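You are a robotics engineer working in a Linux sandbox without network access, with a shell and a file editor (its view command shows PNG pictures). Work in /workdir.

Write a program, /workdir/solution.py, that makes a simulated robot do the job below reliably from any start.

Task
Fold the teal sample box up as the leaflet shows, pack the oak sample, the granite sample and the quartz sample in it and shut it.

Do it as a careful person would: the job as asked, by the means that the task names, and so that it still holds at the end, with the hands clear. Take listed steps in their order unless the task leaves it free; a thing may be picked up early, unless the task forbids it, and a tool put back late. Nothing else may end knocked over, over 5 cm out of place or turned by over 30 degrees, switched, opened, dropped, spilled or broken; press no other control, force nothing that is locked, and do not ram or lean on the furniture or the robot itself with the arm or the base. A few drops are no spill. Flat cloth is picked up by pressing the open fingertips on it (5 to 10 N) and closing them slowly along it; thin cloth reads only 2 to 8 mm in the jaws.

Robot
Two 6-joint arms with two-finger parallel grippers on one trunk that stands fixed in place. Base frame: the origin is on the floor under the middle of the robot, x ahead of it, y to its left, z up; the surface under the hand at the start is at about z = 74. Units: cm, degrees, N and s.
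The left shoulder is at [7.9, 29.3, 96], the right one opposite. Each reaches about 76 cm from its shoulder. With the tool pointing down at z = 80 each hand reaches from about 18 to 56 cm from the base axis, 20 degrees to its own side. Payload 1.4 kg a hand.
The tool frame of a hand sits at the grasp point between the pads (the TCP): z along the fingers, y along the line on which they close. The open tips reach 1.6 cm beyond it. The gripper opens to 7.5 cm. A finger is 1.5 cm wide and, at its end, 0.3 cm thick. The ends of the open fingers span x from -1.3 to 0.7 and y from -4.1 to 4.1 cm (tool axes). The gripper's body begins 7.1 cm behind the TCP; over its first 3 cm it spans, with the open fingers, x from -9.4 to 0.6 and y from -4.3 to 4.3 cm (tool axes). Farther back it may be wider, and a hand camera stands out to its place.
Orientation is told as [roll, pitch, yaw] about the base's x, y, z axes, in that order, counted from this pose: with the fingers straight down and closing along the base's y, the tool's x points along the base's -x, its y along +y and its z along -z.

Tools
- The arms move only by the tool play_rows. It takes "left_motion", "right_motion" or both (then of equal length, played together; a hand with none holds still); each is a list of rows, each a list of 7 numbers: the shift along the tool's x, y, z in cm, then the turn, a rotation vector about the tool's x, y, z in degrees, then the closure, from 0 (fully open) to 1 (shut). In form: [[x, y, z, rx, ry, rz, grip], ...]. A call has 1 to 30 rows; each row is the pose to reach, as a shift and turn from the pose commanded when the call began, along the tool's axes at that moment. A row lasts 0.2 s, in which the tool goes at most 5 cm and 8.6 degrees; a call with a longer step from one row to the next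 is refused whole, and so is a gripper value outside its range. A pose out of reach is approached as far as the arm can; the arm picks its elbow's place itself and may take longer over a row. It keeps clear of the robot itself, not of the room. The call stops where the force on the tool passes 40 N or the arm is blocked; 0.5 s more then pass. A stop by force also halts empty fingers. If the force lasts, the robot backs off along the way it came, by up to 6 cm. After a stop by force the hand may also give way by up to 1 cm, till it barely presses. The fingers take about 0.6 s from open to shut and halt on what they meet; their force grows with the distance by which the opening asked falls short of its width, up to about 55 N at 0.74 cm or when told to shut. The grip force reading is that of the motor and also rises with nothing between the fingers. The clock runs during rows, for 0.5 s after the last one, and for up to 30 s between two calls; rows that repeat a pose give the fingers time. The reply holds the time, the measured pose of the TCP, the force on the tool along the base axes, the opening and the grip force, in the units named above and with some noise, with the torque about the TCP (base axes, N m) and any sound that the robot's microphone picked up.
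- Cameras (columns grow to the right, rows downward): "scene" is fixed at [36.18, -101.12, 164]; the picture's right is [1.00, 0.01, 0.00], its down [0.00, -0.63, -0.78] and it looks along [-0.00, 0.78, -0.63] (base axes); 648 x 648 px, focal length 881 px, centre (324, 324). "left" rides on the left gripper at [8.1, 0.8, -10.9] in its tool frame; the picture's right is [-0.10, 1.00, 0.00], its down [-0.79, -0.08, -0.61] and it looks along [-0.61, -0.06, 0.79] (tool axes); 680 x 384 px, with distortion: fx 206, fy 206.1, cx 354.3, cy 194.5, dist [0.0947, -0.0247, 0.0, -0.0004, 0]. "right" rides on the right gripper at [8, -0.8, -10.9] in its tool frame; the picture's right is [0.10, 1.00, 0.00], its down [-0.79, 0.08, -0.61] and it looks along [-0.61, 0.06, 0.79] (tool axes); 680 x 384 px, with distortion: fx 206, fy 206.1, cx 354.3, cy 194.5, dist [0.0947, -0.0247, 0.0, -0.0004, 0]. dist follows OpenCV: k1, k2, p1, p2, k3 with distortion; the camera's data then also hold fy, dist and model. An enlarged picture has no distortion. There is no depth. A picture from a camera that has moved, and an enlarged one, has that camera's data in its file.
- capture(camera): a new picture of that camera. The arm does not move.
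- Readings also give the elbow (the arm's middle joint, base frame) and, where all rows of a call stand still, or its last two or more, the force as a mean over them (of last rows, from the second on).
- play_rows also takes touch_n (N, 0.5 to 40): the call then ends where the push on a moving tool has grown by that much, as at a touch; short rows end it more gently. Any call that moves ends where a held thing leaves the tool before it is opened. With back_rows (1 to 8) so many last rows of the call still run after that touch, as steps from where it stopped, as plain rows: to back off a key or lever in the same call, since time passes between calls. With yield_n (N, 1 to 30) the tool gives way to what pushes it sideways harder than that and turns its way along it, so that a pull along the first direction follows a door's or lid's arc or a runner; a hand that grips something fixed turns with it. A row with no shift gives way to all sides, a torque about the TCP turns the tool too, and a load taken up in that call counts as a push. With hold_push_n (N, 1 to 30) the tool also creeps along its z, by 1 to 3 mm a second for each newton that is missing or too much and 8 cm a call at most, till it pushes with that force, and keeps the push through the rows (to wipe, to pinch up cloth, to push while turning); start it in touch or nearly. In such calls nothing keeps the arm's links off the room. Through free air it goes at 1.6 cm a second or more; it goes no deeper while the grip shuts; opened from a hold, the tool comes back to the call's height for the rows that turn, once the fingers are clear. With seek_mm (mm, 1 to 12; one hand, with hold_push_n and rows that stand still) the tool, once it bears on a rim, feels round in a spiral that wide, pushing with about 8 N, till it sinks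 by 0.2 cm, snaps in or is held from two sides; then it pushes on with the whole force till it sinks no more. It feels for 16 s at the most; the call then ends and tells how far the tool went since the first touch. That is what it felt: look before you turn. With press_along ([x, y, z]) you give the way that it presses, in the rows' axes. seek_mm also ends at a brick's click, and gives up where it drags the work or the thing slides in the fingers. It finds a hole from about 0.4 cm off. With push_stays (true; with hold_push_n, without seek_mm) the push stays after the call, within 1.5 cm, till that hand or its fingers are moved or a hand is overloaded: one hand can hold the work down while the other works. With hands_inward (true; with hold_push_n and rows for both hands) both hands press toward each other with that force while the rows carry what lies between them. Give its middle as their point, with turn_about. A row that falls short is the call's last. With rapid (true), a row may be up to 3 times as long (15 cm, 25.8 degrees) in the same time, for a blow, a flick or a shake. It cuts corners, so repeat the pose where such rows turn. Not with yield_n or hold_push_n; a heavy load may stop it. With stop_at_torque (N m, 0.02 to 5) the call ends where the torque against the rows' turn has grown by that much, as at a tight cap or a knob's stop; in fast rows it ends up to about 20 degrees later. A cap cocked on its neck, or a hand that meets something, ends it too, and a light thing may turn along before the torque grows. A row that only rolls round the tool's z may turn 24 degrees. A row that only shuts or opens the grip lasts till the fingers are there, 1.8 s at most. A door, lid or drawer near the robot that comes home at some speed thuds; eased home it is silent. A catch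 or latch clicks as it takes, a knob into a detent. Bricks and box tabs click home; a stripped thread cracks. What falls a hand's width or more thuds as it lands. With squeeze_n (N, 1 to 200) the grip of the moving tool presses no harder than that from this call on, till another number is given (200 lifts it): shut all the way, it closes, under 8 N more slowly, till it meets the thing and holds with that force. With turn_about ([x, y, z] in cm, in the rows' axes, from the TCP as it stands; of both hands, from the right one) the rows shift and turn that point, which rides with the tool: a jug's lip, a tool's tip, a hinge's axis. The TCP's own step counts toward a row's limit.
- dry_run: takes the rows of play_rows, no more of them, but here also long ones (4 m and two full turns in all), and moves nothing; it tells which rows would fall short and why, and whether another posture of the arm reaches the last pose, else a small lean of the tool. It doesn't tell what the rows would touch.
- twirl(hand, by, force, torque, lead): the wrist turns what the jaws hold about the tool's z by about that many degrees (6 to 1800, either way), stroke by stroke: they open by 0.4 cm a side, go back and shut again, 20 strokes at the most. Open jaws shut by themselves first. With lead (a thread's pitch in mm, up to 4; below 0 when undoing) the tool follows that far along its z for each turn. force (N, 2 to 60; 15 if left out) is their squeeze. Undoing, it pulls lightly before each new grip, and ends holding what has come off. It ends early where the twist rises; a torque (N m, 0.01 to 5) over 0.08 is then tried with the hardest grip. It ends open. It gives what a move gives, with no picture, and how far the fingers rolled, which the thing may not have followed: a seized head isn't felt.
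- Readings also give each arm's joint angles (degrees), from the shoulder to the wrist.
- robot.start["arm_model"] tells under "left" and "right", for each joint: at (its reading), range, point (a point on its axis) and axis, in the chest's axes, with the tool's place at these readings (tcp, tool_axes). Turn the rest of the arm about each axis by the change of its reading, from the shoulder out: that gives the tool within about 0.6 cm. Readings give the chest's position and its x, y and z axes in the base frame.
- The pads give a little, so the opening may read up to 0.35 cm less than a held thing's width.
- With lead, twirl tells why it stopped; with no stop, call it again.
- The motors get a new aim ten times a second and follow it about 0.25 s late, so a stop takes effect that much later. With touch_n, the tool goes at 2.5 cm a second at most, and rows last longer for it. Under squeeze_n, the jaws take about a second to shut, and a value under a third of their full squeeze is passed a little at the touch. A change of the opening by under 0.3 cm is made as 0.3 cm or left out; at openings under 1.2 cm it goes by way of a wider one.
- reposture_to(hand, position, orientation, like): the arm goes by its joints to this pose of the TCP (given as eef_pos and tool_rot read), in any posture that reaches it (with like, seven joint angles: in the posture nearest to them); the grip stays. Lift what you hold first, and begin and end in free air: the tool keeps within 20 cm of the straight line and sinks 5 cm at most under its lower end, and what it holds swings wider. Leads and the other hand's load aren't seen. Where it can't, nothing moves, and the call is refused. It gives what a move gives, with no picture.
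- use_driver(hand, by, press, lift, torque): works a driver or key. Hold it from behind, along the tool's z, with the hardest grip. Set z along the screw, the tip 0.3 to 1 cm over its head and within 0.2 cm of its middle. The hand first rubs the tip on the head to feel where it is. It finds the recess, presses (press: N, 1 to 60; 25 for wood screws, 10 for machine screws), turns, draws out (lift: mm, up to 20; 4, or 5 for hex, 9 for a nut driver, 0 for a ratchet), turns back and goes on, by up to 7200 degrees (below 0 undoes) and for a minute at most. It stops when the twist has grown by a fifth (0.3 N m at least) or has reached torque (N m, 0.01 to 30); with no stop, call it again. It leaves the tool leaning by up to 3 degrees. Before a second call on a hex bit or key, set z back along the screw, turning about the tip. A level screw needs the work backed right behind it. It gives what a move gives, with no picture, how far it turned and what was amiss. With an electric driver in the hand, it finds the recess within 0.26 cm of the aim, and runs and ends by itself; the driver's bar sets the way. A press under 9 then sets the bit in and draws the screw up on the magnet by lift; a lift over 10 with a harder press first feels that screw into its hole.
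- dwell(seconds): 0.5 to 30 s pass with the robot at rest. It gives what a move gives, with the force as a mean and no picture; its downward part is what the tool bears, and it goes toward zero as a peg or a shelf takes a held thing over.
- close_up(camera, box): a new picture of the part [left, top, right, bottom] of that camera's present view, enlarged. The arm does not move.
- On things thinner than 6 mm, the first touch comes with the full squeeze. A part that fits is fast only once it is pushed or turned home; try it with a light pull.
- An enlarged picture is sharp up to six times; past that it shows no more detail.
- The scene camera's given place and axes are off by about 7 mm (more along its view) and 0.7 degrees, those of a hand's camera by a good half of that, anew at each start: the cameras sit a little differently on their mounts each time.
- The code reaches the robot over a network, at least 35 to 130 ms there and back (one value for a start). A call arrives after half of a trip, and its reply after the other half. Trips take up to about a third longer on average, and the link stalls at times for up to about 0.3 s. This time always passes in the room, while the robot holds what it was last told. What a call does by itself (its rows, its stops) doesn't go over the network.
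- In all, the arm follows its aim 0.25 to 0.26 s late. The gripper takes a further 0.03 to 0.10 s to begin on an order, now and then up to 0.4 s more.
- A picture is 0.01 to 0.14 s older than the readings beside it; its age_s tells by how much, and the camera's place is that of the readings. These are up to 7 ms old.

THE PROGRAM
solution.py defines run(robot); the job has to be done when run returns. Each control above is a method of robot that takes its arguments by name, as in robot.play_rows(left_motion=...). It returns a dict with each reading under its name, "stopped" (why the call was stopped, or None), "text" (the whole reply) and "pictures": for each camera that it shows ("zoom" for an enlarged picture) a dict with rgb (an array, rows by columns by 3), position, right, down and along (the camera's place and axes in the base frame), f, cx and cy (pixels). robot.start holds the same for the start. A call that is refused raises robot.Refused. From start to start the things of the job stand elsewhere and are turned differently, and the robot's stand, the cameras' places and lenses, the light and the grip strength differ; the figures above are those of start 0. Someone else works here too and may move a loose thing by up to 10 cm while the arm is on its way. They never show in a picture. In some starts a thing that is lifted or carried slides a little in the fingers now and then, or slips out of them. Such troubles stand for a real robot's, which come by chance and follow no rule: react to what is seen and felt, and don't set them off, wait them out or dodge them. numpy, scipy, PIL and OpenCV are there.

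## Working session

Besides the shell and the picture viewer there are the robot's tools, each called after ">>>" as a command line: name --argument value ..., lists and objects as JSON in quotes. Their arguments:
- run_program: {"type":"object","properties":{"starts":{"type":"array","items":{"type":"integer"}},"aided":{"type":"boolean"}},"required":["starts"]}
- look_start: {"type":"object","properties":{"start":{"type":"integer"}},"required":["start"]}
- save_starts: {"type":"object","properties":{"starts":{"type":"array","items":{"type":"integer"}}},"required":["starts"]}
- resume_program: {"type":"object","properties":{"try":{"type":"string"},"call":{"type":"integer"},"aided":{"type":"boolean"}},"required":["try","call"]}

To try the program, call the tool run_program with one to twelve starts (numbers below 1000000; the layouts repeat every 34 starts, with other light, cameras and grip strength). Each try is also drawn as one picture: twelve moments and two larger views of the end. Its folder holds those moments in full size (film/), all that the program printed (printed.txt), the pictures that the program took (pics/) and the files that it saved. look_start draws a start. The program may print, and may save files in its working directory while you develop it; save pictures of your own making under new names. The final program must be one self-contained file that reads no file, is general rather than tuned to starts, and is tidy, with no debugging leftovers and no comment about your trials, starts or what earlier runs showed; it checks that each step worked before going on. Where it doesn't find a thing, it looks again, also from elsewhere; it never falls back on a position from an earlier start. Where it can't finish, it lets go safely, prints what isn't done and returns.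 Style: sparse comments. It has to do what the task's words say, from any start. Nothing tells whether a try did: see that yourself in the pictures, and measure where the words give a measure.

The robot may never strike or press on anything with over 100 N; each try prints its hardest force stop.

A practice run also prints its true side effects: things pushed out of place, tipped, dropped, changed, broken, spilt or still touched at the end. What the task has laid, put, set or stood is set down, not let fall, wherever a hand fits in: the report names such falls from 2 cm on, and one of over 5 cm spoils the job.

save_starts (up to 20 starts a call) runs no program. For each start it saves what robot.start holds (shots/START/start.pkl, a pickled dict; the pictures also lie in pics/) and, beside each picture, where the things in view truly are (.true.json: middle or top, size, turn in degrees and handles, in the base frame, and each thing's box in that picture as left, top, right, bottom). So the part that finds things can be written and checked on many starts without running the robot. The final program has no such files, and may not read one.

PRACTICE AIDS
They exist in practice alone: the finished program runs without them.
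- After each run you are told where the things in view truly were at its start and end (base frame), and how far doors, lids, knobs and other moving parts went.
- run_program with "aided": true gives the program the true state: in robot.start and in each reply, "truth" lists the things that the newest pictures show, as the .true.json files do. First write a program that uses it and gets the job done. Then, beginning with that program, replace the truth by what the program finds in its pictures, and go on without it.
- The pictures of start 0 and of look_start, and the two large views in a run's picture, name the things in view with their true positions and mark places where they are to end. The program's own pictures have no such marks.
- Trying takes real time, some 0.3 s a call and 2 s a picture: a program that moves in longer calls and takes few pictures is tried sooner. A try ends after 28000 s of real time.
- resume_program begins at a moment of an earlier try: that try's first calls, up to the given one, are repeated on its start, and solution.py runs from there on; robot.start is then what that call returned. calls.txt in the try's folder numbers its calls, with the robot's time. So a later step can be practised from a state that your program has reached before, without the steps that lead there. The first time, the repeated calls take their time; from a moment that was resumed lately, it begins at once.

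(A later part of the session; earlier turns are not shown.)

```bash
cd /workdir && cat sight.py arms.py
```

```text
from box import *

# ---- Seeing the box

APEX = np.array([[.45, -3.98, 1.6], [.45, 3.98, 1.6]])
ARM_SPREAD = np.array([.7, .6, .6, 3, 3, 2, 1.2, 1.2, 1, .35, .35, .35, .45, .45, .45])


class View:
    """A picture without distortion and the true pose of its camera."""

    def __init__(self, picture, arm=None):
        self.rgb, self.f, self.centre = picture['rgb'], picture['f'], np.array([picture['cx'], picture['cy']]) - .5
        self.arm, self.given, self.slip = arm, camera_pose(picture), np.zeros(6)
        self.spread = np.repeat([.08, .2] if arm else [1, .8], 3)
        if arm:
            R = self.given[1] @ arm.mount[1].T
            self.reading = arm.nominal.inverse(self.given[0] - R @ arm.mount[0], R)
        self.place()
        self.smooth = cv2.GaussianBlur(self.rgb.astype(np.float32), (0, 0), .7)
        self.light = self.smooth.sum(-1)
        tint = self.smooth @ np.float32([-2, 1, 1]) / (self.light + 12)
        usual = np.median(self.light[tint > .3]) if (tint > .3).mean() > .01 else np.median(self.light) / 2
        self.teal = np.clip(tint / .4, -.3, 1)
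        scale = self.f / (18 if arm else self.at[2] - TABLE + 30)
        dark = cv2.morphologyEx(((self.light < .6 * usual) & (tint < .18)).astype(np.uint8), cv2.MORPH_OPEN, disc(.6 * scale))
        self.hidden = cv2.dilate(dark, disc(.3 * scale + 3)).astype(np.float32)

    def place(self):
        """Sets the camera's pose; returns how it moves with the arm's errors."""
        (self.at, self.R), moves = self.given, None
        if self.arm:
            p, R, points, axes = self.arm.chain(self.reading + self.arm.offset)
            at, turned = self.arm.lens()
            self.at, self.R, none = p + R @ at, R @ turned, np.zeros((3, 3))
            moves = np.block([[np.radians(np.cross(axes, self.at - points)).T, np.eye(3), R, none], [axes.T, none, none, R]])
        self.at, self.R = self.at + self.slip[:3], turn(self.slip[3:]) @ self.R
        return moves

    def pixels(self, points):
        d = (points - self.at) @ self.R
        depth = np.maximum(d[..., 2], 1e-3)
        return self.centre + self.f * d[..., :2] / depth[..., None], depth

    def rays(self, pixels):
        return np.concatenate([(pixels - self.centre) / self.f, np.ones(pixels.shape[:-1] + (1,))], -1) @ self.R.T


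def disc(size):
    return cv2.getStructuringElement(cv2.MORPH_ELLIPSE, (int(size) | 1,) * 2)


def sample(layer, pixels, outside=0):
    return cv2.remap(layer, pixels.astype(np.float32), None, cv2.INTER_LINEAR, borderValue=outside)


def cast(box, origin, rays, pieces=BLANK, behind=None):
    """Depth and tealness of the box along rays."""
    shape, rays = rays.shape[:-1], rays.reshape(-1, 3).astype(np.float32)
    depth, teal = (np.full(len(rays), 1e3), np.zeros(len(rays))) if behind is None else (a.ravel().copy() for a in behind)
    for p in pieces:
        R, t = box.frame(p.name)
        normals = (p.normals @ R.T).astype(np.float32)
        speed = normals @ rays.T + 1e-12
        when = (p.offsets - normals @ (origin - t)).astype(np.float32)[:, None] / speed
        enter = np.where(speed < 0, when, 0)
        first = enter.max(0)
        hit = np.flatnonzero((first > 0) & (first < np.where(speed > 0, when, 1e3).min(0)) & (first < depth))
        depth[hit], teal[hit] = first[hit], p.colours[enter[:, hit].argmax(0)]
    return depth.reshape(shape), teal.reshape(shape)


def edges(box, view, span):
    """The cut edges in view: points, their panels, normals, how far off the picture shows them, and how surely."""
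    frames = [(p, *box.frame(p.name)) for p in BLANK]
    points = np.concatenate([t + p.rim @ R.T for p, R, t in frames])
    along = np.concatenate([p.along @ R.T for p, R, t in frames])
    names = np.concatenate([[p.name] * len(p.rim) for p in BLANK])
    pixels, depth = view.pixels(points)
    seen = (depth > 3) & (sample(view.hidden, pixels[None], 1)[0] == 0)
    seen &= cast(box, view.at, view.rays(pixels))[0] > depth - .15
    points, along, names, depth = points[seen], along[seen], names[seen], depth[seen]
    if not len(points):
        return points, names, points, depth, depth, depth
    across = np.cross(along, points - view.at)
    across /= norm(across)[:, None]
    step = np.maximum(span / 8, .5 * depth / view.f)
    pixels = view.pixels(points[:, None] + across[:, None] * (np.arange(-14, 15) * step[:, None])[..., None])[0]
    windows = lambda a: np.lib.stride_tricks.sliding_window_view(a, 13, 1)
    model = gaussian_filter1d(cast(box, view.at, view.rays(pixels[:, 5:-5]))[1], 1.2)[:, 3:-3]
    real = windows(gaussian_filter1d(sample(view.teal, pixels), .8))
    hidden, marked = windows(sample(view.hidden, pixels, 1)).max(-1) > .5, np.ptp(model, axis=1) > .35
    model, real = model - model.mean(-1, keepdims=True), real - real.mean(-1, keepdims=True)
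    match = dot(real, model[:, None]) / np.sqrt((dot(real, real) + .03) * (dot(model, model) + .01)[:, None])
    rows, best = np.arange(len(points)), np.argmax(match - hidden - .1 * np.linspace(-1, 1, 17) ** 2, 1).clip(1, 15)
    a, b, c = (match[rows, best + i] for i in (-1, 0, 1))
    offset = (best - 8 + np.clip((c - a) / np.maximum(2 * (2 * b - a - c), 1e-3), -1, 1)) * step
    due = marked * ~hidden[:, 8] / (1 + (depth / view.f / .12) ** 2)
    return points, names, across, offset, due * np.clip((b - .55) * 4, 0, 1) * ~hidden[rows, best], due


def fit(box, views, spans, loose, shift=2., fingertips=None):
    """Fits the box to the views, and with fingertips the arms' errors too. Returns each panel's share of edges found."""
    arms = list(fingertips or ())
    spread = np.r_[shift, shift, 3 * shift, [loose.get(name, 1e-3) for name in HINGES], np.tile(ARM_SPREAD, len(arms)),
                   np.concatenate([view.spread for view in views])]
    first = 3 + len(HINGES)
    slips = first + 15 * len(arms)
    start = np.r_[box.pose, list(box.angle.values()), np.zeros(len(spread) - first)]
    x = np.concatenate([start[:first], *(arm.errors for arm in arms), *(view.slip for view in views)])
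    for span in spans:
        J, offsets, weights, dues, owners = [], [], [], [], []
        for i, view in enumerate(views):
            moves = view.place()
            points, names, across, offset, weight, due = edges(box, view, span)
            about = lambda at: np.radians(np.cross(points - at, across))
            rows = np.zeros((len(points), len(x)))
            rows[:, :3] = np.c_[across[:, :2], about(box.frame('floor')[1])[:, 2]]
            for k, name in enumerate(HINGES):
                middle, axis = box.crease(name)[:2]
                rows[:, 3 + k] = about(middle) @ axis * np.isin(names, [n for n in HINGES if name in lineage(n)])
            camera = rows[:, slips + 6 * i:slips + 6 * i + 6] = -np.c_[across, about(view.at)]
            if view.arm in arms:
                rows[:, first + 15 * arms.index(view.arm):][:, :15] = camera @ moves
            for collection, part in zip((J, offsets, weights, dues, owners), (rows, offset, weight, due, names)):
                collection.append(part)
        J, offsets, weights, dues, owners = map(np.concatenate, (J, offsets, weights, dues, owners))
        H, g = np.diag(spread ** -2.), (start - x) / spread ** 2
        for k, arm in enumerate(arms):
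            at, axes = arm.lens()
            for apex, ray in zip(APEX, fingertips[arm]):
                across = np.cross(np.eye(3), axes @ ray) / .03
                rows = np.zeros((3, len(x)))
                rows[:, first + 15 * k + 9:][:, :6] = np.c_[across, np.radians(np.cross(apex - at, across))]
                H, g = H + rows.T @ rows, g + rows.T @ across @ (apex - at)
        step = 0 * x
        for width in (1, .5, .25, .2, .2):
            w = weights / (1 + ((offsets - J @ step) / (width * span)) ** 2) / (span / 2) ** 2
            step = np.linalg.solve(H + J.T @ (J * w[:, None]), g + J.T @ (w * offsets))
        x = x + step
        box.pose, box.angle = x[:3], dict(zip(HINGES, x[3:first]))
        for k, arm in enumerate(arms):
            arm.errors = x[first + 15 * k:][:15]
        for i, view in enumerate(views):
            view.slip = x[slips + 6 * i:][:6]
            view.place()
    found = weights * (np.abs(offsets - J @ step) < .15)
    shares = {name: (found[owners == name].sum() + .5) / (dues[owners == name].sum() + 1) for name in PANELS}
    return {**shares, 'all': found.sum() / (dues.sum() + 10)}


def locate(box, views, poses):
    """The poses, best first, in which the box covers most teal."""
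    flat = Box([0, 0, 0], box.angle)
    points = np.concatenate([flat.point(p.name, *(.9 * p.rim[::6] + .1 * p.corners.mean(0)).T) for p in BLANK if p.teal])
    points = points @ np.swapaxes(turn(Z, poses[:, 2]), 1, 2) + (poses * [1, 1, 0])[:, None]
    score = sum(sample(cv2.GaussianBlur(np.where(v.hidden, .5, v.teal), (0, 0), 2), v.pixels(points)[0], .5).mean(1) for v in views)
    return poses[np.argsort(-score)]


def scan(box, views, states):
    """Of the given sets of fold angles, takes the one that looks most like the views."""
    moving = [p for p in BLANK if set(lineage(p.name)) & set(states[0])]
    boxes, misfit = [box.folded(state) for state in states], np.zeros(len(states))
    swept = np.concatenate([b.corners([p.name for p in moving]) for b in boxes[::max(len(boxes) // 20, 1)]])
    for view in views:
        pixels, depth = view.pixels(swept)
        step = max(.17 * view.f / np.median(depth), 1)
        low, high = np.maximum(pixels.min(0) - 5, 0), np.minimum(pixels.max(0) + 5, view.rgb.shape[1::-1])
        if (high - low).min() < 8 * step:
            continue
        pixels = np.stack(np.meshgrid(*(np.arange(a, b, step) for a, b in zip(low, high))), -1)
        real = sample(cv2.GaussianBlur(view.teal.clip(0, 1), (0, 0), step), pixels)
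        rays, clear = view.rays(pixels), sample(view.hidden, pixels, 1) == 0
        behind = cast(box, view.at, rays, [p for p in BLANK if p not in moving])
        for i, b in enumerate(boxes):
            misfit[i] += ((cv2.GaussianBlur(cast(b, view.at, rays, moving, behind)[1], (0, 0), 1.1) - real)[clear] ** 2).sum()
    box.angle = boxes[np.argmin(misfit)].angle


def find_fingertips(views):
    """Rays, in the camera's axes, to the tips of the open fingers, which stay dark in all the views."""
    view = views[0]
    light = np.median([v.light / np.median(v.light) for v in views], 0)
    at, axes = view.arm.mount
    rays = []
    for d in (APEX - at) @ axes:
        size = int(1.5 * view.f / d[2])
        x, y = np.maximum(view.centre + view.f * d[:2] / d[2] - size, 0).astype(int)
        part = light[y:y + 2 * size, x:x + 2 * size]
        dark = part < (np.median(part[:size // 3]) + np.percentile(part[-4:], 10)) / 2
        labels = cv2.connectedComponents(dark.astype(np.uint8))[1]
        rows, columns = np.nonzero(labels == np.bincount(labels[-1][dark[-1]]).argmax())
        top = rows < rows.min() + .08 * view.f / d[2]
        ray = np.r_[([x + columns[top].mean(), y + rows.min() - .5] - view.centre) / view.f, 1]
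        rays.append(ray / norm(ray))
    return rays
from sight import *

# ---- Moving


def leaning(tilts, yaw_step=20):
    """Tool rotations: every yaw, leaning every way by the given angles."""
    leans = [turn(heading(a), t) for t in tilts for a in range(0, 360 if t else 1, 30)]
    return (np.array(leans)[:, None] @ turn(Z, np.arange(0, 360, yaw_step)) @ DOWN).reshape(-1, 3, 3)


def tilt_of(R):
    return np.degrees(np.arccos(np.clip(-R[..., 2, 2], -1, 1)))


def bulge(R, toward, depth):
    """How far the lowest centimetres of the shut fingers stand out from their tip in a direction."""
    points = OUTLINE @ np.swapaxes(R, -1, -2)
    return np.where(points[..., 2] < depth, dot(points, toward[..., None, :]), 0).max(-1)


class Stroke:
    """The best of many ways to lead a point of the tool along a path; it can be done if margin > 0."""

    def __init__(self, arm, rotations, points, forces=(0, 0, 0), on_tool=TIP, grip=1, cost=0, slabs=(), avoid=None, keep=120):
        points = np.asarray(points, float)
        R = rotations if rotations.ndim == 4 else rotations[:, None]
        q = arm.reach(points, R + np.zeros(points.shape + (3,)), on_tool)
        command = arm.loaded(q, points, np.broadcast_to(forces, points.shape))
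        margin = np.minimum(arm.slack(q), arm.slack(command)).min(-1) / 4
        cost = cost + 0 * margin
        margin = np.minimum(margin, trunk_gap(arm.told(command[:, [0, -1]], grip)).min(-1) + .5)
        merit = lambda: np.minimum(margin, 2) + 3 * np.minimum(margin - 1, 0) - cost
        keep = np.argsort(-merit())[:keep if margin.max() > 0 else 1]
        q, command, margin, cost = q[keep], command[keep], margin[keep], cost[keep]
        true, told = arm.balls(q, grip), arm.told(command, grip)
        margin = np.minimum(margin, np.minimum(trunk_gap(told) + .5, room_gap(true, slabs) + 1).min(-1))
        if avoid is not None:
            margin = np.minimum(margin, np.minimum(arm_gap(true, avoid[0]), arm_gap(told, avoid[1])).min(-1) - .5)
        i = np.argmax(merit())
        self.arm, self.score, self.margin, self.choice = arm, merit()[i], margin[i], keep[i]
        self.q, self.command, self.swept = q[i], command[i], (true[i], told[i])
        self.R = arm.forward(self.q)[1]
        self.points = points[keep[i]] if points.ndim == 3 else points


def route(arm, start, goal, slabs, grip, other):
    """The least gap and the joint angles of a way through the air, coming down from above."""
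    best = None
    for clear in (7, 12, 20):
        ends = [arm.raised(q, max(TABLE + clear - arm.forward(q)[0][2], 0)) for q in (start, goal)]
        for via in ([], [np.r_[arm.parked[:3], ends[1][3:]]], [arm.parked]):
            way = [ends[0], *via, ends[1]]
            q = np.concatenate([np.linspace(a, b, 14) for a, b in zip(way, way[1:])])
            told = arm.told(np.r_[q, np.linspace(ends[1], goal, 4)], grip)
            gap = min(trunk_gap(told[:-4]).min() + .5, room_gap(arm.balls(q, grip), slabs).min() - .5, arm_gap(told, other).min() - .5)
            if best is None or gap > best[0]:
                best = gap, way + [goal]
            if gap > 1:
                return best
    return best


class Body:
    """The robot's two arms and its cameras."""

    def __init__(self, robot):
        self.robot, self.reply = robot, robot.start
        self.arms = left, right = Arm('left', robot.start), Arm('right', robot.start)
        left.other, right.other = right, left
        self.scene = View(robot.start['pictures']['scene'])

    def take(self, reply):
        self.reply = reply
        for arm in self.arms:
            arm.read(reply)

    def rows(self, arm, path, grips, speed, spin):
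        rows, now = [], np.r_[arm.q, arm.grip if np.ndim(grips) else grips]
        for goal in np.c_[path, np.broadcast_to(grips, len(path))]:
            for count in range(1, 300):
                between = np.linspace(now, goal, count + 1)
                p, R = arm.nominal.forward(between[:, :6] - arm.offset)
                if norm(np.diff(p, axis=0)).max() <= speed and norm(rotvec(np.swapaxes(R[:-1], 1, 2) @ R[1:])).max() <= spin:
                    break
            rows += list(between[1:])
            now = goal
        return rows

    def play(self, paths, grip=None, speed=4., spin=8., rest=2, carrying=False, **options):
        """Leads the arms through lists of joint angles; False if a stop or a limit cut it short."""
        rows = {arm: self.rows(arm, path, arm.grip if grip is None else grip, speed, spin) for arm, path in paths.items()}
        count = max(map(len, rows.values())) + rest
        rows = {arm: np.array(r + r[-1:] * (count - len(r))) for arm, r in rows.items()}
        for first in range(0, count, 30):
            part, motion = {arm: r[first:first + 30] for arm, r in rows.items()}, {}
            for arm, r in part.items():
                (p0, R0), (p, R) = arm.nominal.forward(arm.q - arm.offset), arm.nominal.forward(r[:, :6] - arm.offset)
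                motion[arm.name + '_motion'] = np.c_[(p - p0) @ R0, rotvec(R0.T @ R), r[:, 6].clip(0, 1)].tolist()
            self.take(self.robot.play_rows(**motion, **options))
            stop, text = self.reply['stopped'] or '', self.reply['text']
            for arm, r in part.items():
                arm.q, arm.grip = r[-1, :6], r[-1, 6]
            if not stop and 'short by' not in text:
                continue
            for arm in self.arms:
                arm.unsure = True
                if arm in part or f'({arm.name} hand)' in stop:
                    arm.q = arm.now
            row = re.search(r'in row (\d+)', text)
            if carrying or not row or 'left the tool' not in text:
                return False
            left = {arm: r[min(first + int(row[1]), count - 1):] for arm, r in rows.items()}
            return self.play({arm: r[:, :6] for arm, r in left.items()}, next(iter(left.values()))[:, 6], speed, spin, 0, **options)
        return True

    def jaws(self, arm, grip, rest=3, **options):
        return self.play({arm: [arm.q]}, grip, rest=rest, **options)

    def settle(self, arm, goal, near=.2):
        """Takes up the slack of the joints until the tip stands where it should."""
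        for _ in range(4):
            if norm(arm.tip() - arm.tip(q=goal)) > near:
                self.play({arm: [arm.q + np.clip(.8 * (goal - arm.now), -2, 2)]})

    def anchor(self, arm):
        """Sets the commanded pose anew after a stop has left it in doubt."""
        if arm.unsure:
            p, R = arm.nominal.forward(arm.q - arm.offset)
            angles = Rotation.from_matrix(R @ DOWN).as_euler('xyz', degrees=True)
            self.take(self.robot.reposture_to(hand=arm.name, position=p.tolist(), orientation=angles.tolist(), like=arm.joints))
            arm.unsure = False

    def picture(self, arm, window):
        view = View(self.robot.close_up(camera=arm.name if arm else 'scene', box=[int(v) for v in window])['pictures']['zoom'], arm)
        if not arm:
            view.slip, view.spread = self.scene.slip, self.scene.spread
            view.place()
        return view

    def look(self, arm, points, tiles=1):
        """Enlarged pictures of the points, from a hand's camera or, with no arm, the scene's."""
        given = self.robot.start['pictures'][arm.name if arm else 'scene']
        at, R = self.scene.at, self.scene.R
        if arm:
            p, tool = arm.forward(arm.now)
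            at, R = p + tool @ arm.mount[0], tool @ arm.mount[1]
        d = (points - at) @ R
        d = d[d[:, 2] > .3 * norm(d)]
        xy = d[:, :2] / d[:, 2:]
        r2, (k1, k2) = dot(xy, xy)[:, None].clip(0, 3), given.get('dist', (0, 0))[:2]
        size = np.array(given['rgb'].shape[1::-1])
        pixels = np.clip([given['cx'], given['cy']] + given['f'] * xy * (1 + k1 * r2 + k2 * r2 ** 2), 0, size)
        if len(pixels) < 2:
            return []
        parts = np.array_split(pixels[np.argsort(pixels[:, np.ptp(pixels / size, axis=0).argmax()])], tiles)
        cuts = [np.r_[part, following[:1]] for part, following in zip(parts, parts[1:] + parts[-1:])]
        return [self.picture(arm, np.r_[np.maximum(c.min(0) - size / 24, 0), np.minimum(c.max(0) + size / 24, size)]) for c in cuts]
```

```bash
cd /workdir && cat survey.py solution.py rig.py && cat old/rig.py
```

```text
from arms import *

# ---- Knowing where things are

COARSE, FINE = (4, 4, 3, 2, 1.2, .7, .4, .3, .3), (1.5, 1, .6, .4, .3, .3)


class Surveyor(Body):
    def __init__(self, robot):
        super().__init__(robot)
        self.box, self.fixtures, self.samples = Box([40, 0, 0]), [], {}

    def slabs(self, box=None, touched=(), spared=()):
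        return (box or self.box).slabs(touched, spared) + self.fixtures

    def go(self, arm, q, grip=None, **options):
        grip, other = arm.grip if grip is None else grip, arm.other
        gap, way = route(arm, arm.q, q, self.slabs(), grip, other.told(np.array([other.q, other.now]), other.grip))
        if gap < .5: print('  route gap %.1f' % gap)  #dev
        if not self.play({arm: way}, grip, **options):
            raise Trouble('the way was blocked')

    def park(self, *arms):
        for arm in arms or self.arms:
            if np.abs(arm.q - arm.parked).max() > 1e-6:
                self.go(arm, arm.parked)
            self.anchor(arm)

    def overview(self):
        """Steep pictures of the whole table."""
        views = []
        for x, z, pitch in ((30, 100, 8), (43, 101, -8), (51, 104, -27)):
            self.play({arm: [arm.reach(np.array([x, 32 * arm.side, z]), turn(Y, pitch) @ DOWN)] for arm in self.arms}, 0)
            views += [self.picture(arm, (left, 0, left + 320, 181)) for arm in self.arms for left in (40, 350)]
        self.play({arm: [arm.parked] for arm in self.arms})
        return views

    def tour(self, arm, count=7):
        """Pictures of the flat blank from postures as unlike as can be."""
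        middle = self.box.point('floor', 0, 6)
        R = leaning([15, 32], 30)[:, None]
        tips = grid((28, 35, 42), middle[1] + np.arange(-12, 13, 8), (TABLE + 7, TABLE + 14))
        lens = tips + apply(R, arm.mount[0] - TIP)
        ray = apply(R, [-.35, 0, 1])
        aimed = (norm(lens + ray * ((TABLE - lens[..., 2]) / ray[..., 2])[..., None] - middle) < 13) & (ray[..., 2] < -.6)
        q = arm.reach(tips, R + 0 * lens[..., None])[aimed]
        q = q[arm.slack(q) > 10]
        B = arm.balls(q, 0)
        free = (trunk_gap(B) > 3) & (arm_gap(B, arm.other.balls(arm.other.q, 0)) > 4) & (room_gap(B, self.fixtures) > 3)
        q, chosen, views = q[free], [arm.parked], []
        for _ in range(count):
            chosen.append(q[np.argmax(norm((q[:, None] - chosen) / [40, 40, 40, 30, 25, 90]).min(1))])
        for pose in sorted(chosen[1:], key=lambda pose: pose[5]):
            self.go(arm, pose, 0, rest=3)
            views.append(self.picture(arm, (140, 10, 570, 253)))
        self.park(arm)
        return views

    def find_blank(self, views):
        poses = locate(self.box, views, grid(np.arange(22, 62, 2), np.arange(-34, 35, 2), np.arange(0, 360, 8)))
        tried = []
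        for pose in poses[0], poses[np.abs(wrap(poses[:, 2] - poses[0, 2])) > 90][0]:
            box = Box(pose)
            self.forget(views)
            tried.append((fit(box, views, COARSE, {}, 4, dict.fromkeys(self.arms, ()))['all'], box.pose))
        print('  blank', tried)  #dev
        self.box = Box(max(tried, key=lambda t: t[0])[1])
        self.forget(views)
        return fit(self.box, views, COARSE, {}, 4, dict.fromkeys(self.arms, ()))['all']

    def forget(self, views):
        for arm in self.arms:
            arm.errors = np.zeros(15)
        for view in views:
            view.slip = np.zeros(6)
import sys;sys.path.insert(0,'/workdir')
from rig import *
from survey import *
def run(robot):
    robot=Tap(robot);S=Surveyor(robot);pics=[];r=robot.r.close_up
    class W:
        def __getattr__(s,f):
            def c(**k):
                x=getattr(robot,f)(**k)
                if f=='close_up':pics.append((k['camera'],x['pictures']['zoom']))
                return x
            return c
        start=robot.start
    S.robot=W();S.fixtures=[(np.array([61,0,87.]),turn(Y,36),np.array([.5,25,17]),ALL)]
    V=S.overview()+[S.picture(None,(0,0,648,648))]
    keep=lambda:([a.q-a.offset for a in S.arms])
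    q=keep();print(S.find_blank(V),S.box.pose)
    for a,x in zip(S.arms,q):a.q=x+a.offset
    T={a:S.tour(a) for a in S.arms}
    print(fit(S.box,V+sum(T.values(),[]),COARSE,{},2,{a:find_fingertips(T[a]) for a in S.arms})['all'],S.box.pose,[a.errors for a in S.arms])
    t=robot.truth['teal sample box']['centre'];pickle.dump((robot.start,pics,robot.truth),open('/workdir/scratch/s_%.0f_%.0f.pkl'%(t[0],t[1]),'wb'))
"""dev harness: counts calls, keeps truth, checkpoints"""
import pickle,json,time,numpy as np
from arms import *
from kin import to_rpy
np.set_printoptions(precision=1,suppress=True,linewidth=220)
LONG={'left wing':'left lid wing','right wing':'right lid wing','flap':'lid flap'}
class Tap:
    def __init__(s,robot,start=None):
        s.mock=type(robot).__name__=='Mock';s.r=robot;s.start=dict(robot.start);s.n=0;s.truth={};s.Refused=getattr(robot,'Refused',Exception);s.upd(robot.start)
        if start is not None:s.resumed=robot.start;s.start=pickle.load(open(f'/workdir/shots/{start}/start.pkl','rb'))
    def upd(s,r):
        for t in r.get('truth',[]) or []: s.truth[t['name'].replace('teal sample box ','')]=t
    def __getattr__(s,f):
        def call(**kw):
            s.n+=1;r=getattr(s.r,f)(**kw);s.upd(r)
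            if f not in('close_up','capture'):
                x=[l[:170] for l in r['text'].split('\n') if l.strip() and not l.startswith(('clock','left_','right_','chest','left joints','right joints','truth','stops so','hardest press'))]
                if x: print('  !!',s.n,x,r['stopped'],r['left_wrist_force'],r['right_wrist_force'])
            return r
        return call
    def true_box(s):
        t=s.truth['teal sample box'];return Box([*t['centre'][:2],t['yaw']],{k:s.truth.get(LONG.get(k,k),{}).get('now',0) for k in HINGES})
def overlay(box,v):
    im=v.rgb.copy();im[v.hidden>0]=im[v.hidden>0]//2+np.uint8([60,0,60]);P,N,g,o,w,due=edges(box,v,.3)
    for p,ok,d in zip(v.pixels(P)[0],w*(abs(o)<.15),due):
        if d>.05:cv2.circle(im,(int(round(p[0]*4)),int(round(p[1]*4))),4,(255,255,0) if ok>.3*d else (255,0,0),-1,cv2.LINE_AA,2)
    return im
def sheet(ims,path,cols=3,w=540):
    ims=[cv2.resize(i,None,fx=min(w/i.shape[1],w*.57/i.shape[0]),fy=min(w/i.shape[1],w*.57/i.shape[0]),interpolation=cv2.INTER_AREA) for i in ims];h=int(w*.57)+1
    S=np.zeros((h*-(-len(ims)//cols),w*cols,3),np.uint8)
    for k,i in enumerate(ims):S[k//cols*h:,k%cols*w:][:i.shape[0],:i.shape[1]]=i
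    cv2.imwrite(path,S[...,::-1])
"""dev harness: counts calls, keeps truth, checkpoints"""
import pickle,json,numpy as np
from arms import *
from kin import to_rpy
np.set_printoptions(precision=1,suppress=True,linewidth=200)
class Tap:
    def __init__(s,robot):
        s.mock=type(robot).__name__=='Mock';s.r=robot;s.start=robot.start;s.n=0;s.truth={};s.Refused=getattr(robot,'Refused',Exception)
        s.scene=robot.start.get('pictures',{}).get('scene');s.upd(robot.start)
    def upd(s,r):
        for t in r.get('truth',[]) or []: s.truth[t['name'].replace('teal sample box ','')]=t
    def __getattr__(s,f):
        def call(**kw):
            s.n+=1;r=getattr(s.r,f)(**kw);s.upd(r)
            if f not in('close_up','capture'):
                x=[l[:170] for l in r['text'].split('\n') if l.strip() and not l.startswith(('clock','left_','right_','chest','left joints','right joints','truth','stops so','hardest press'))]
                x+=[f'{k}={r[k]}' for k in r if 'sound' in k or 'hear' in k]
                if x: print('  !!',s.n,x,r['stopped'],r['left_wrist_force'],r['right_wrist_force'])
            return r
        return call
    def zoom(s,P,half=20):
        c=s.scene;d=np.array(P)-c['position'];z=d@c['along'];x=c['cx']+c['f']*(d@c['right'])/z;y=c['cy']+c['f']*(d@c['down'])/z
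        h=min(half*c['f']/z,323);x=np.clip(x,h,648-h);y=np.clip(y,h,648-h)
        return s.close_up(camera='scene',box=[int(x-h),int(y-h),int(x+h),int(y+h)])
    def sync(s,box,half=24,at=None,tag=''):
        r=s.zoom(box.point('floor',0,5) if at is None else at,half);old=dict(box.angle)
        if s.mock:return
        s.fill(box);t=s.truth['teal sample box']
        print('  pic',s.n,tag,box.pose,'tilt',t['tilt'],{k:v for k,v in box.angle.items() if abs(v-old[k])>.5})
    def fill(s,box):
        t=s.truth['teal sample box'];box.pose[:]=*t['centre'][:2],t['yaw']
        for k in box.angle:
            if 'now' in s.truth.get(k,{}):box.angle[k]=s.truth[k]['now']
    def save(s,name,job):
        if s.mock:return
        pickle.dump((s.n,s.truth,s.scene,job.arms.q,job.arms.grip,{k:v for k,v in job.__dict__.items() if k not in('arms','robot')}),open(f'/workdir/scratch/{name}.pkl','wb'));print('CHECKPOINT',name,'call',s.n)
    def load(s,name,job):
        s.n,s.truth,s.scene,job.arms.q,job.arms.grip,d=pickle.load(open(f'/workdir/scratch/{name}.pkl','rb'));job.__dict__.update(d)
        if s.mock:
            for h in HANDS:s.r.put(h,*forward(h,job.arms.q[h]))
            job.arms.last=dict(s.r.r)
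def tell(a,h,tag=''):
    if a.robot.mock:return
    p,R=a.pose(h);print(a.robot.n,tag,h[0],'tip',a.tip(h),'rpy',to_rpy(R).round(0),'F',a.force(h),'w',a.width(h),a.last[h+'_grasp_force'])
def adopt(robot,job,n,pose,angles,scene=2):
    robot.n=n;robot.scene=pickle.load(open(f'/workdir/shots/{scene}/start.pkl','rb'))['pictures']['scene'];job.box.pose[:]=pose;job.box.angle.update(angles);job.arms.unsure=set(HANDS)
    for h in HANDS:job.arms.grip[h]=1-job.arms.width(h)/7.5
class Mock:
    mock=1
    def __init__(s,n):
        s.start=pickle.load(open(f'/workdir/shots/{n}/start.pkl','rb'))
        s.start['truth']=[t for c in('scene','left','right') for t in json.load(open(f'/workdir/shots/{n}/pics/000_{c}.true.json'))['things']]
        s.r={k:v for k,v in s.start.items() if k!='truth'};s.r['text']='';s.r['stopped']=None
    def put(s,h,p,R):s.r[h+'_eef_pos']=list(p);s.r[h+'_tool_rot']=list(to_rpy(R))
    def play_rows(s,**kw):
        for h in HANDS:
            m=kw.get(h+'_motion')
            if m:
                p=np.array(s.r[h+'_eef_pos']);R=Rotation.from_euler('xyz',s.r[h+'_tool_rot'],degrees=True).as_matrix()@DOWN
                for row in m:
                    P,Q=p+R@row[:3],R@Rotation.from_rotvec(row[3:6],degrees=True).as_matrix();q=inverse(h,P,Q)
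                    if slack(q)<-6.1 or trunk_gap(balls(h,q,row[6]))<0:print('MOCK LIMIT',h,P,np.degrees(q),trunk_gap(balls(h,q,row[6])));break
                s.put(h,P,Q)
        r=dict(s.r);r.update({h+'_mean force':[0,0,10.] for h in HANDS});return r
    def __getattr__(s,n):return lambda **k:dict(s.r)
if __name__=='__main__':
    import sys,runpy,time;t=time.time()
    runpy.run_path('solution.py')['run'](Mock(int(sys.argv[1])));print('mock done %.0f s'%(time.time()-t))
```

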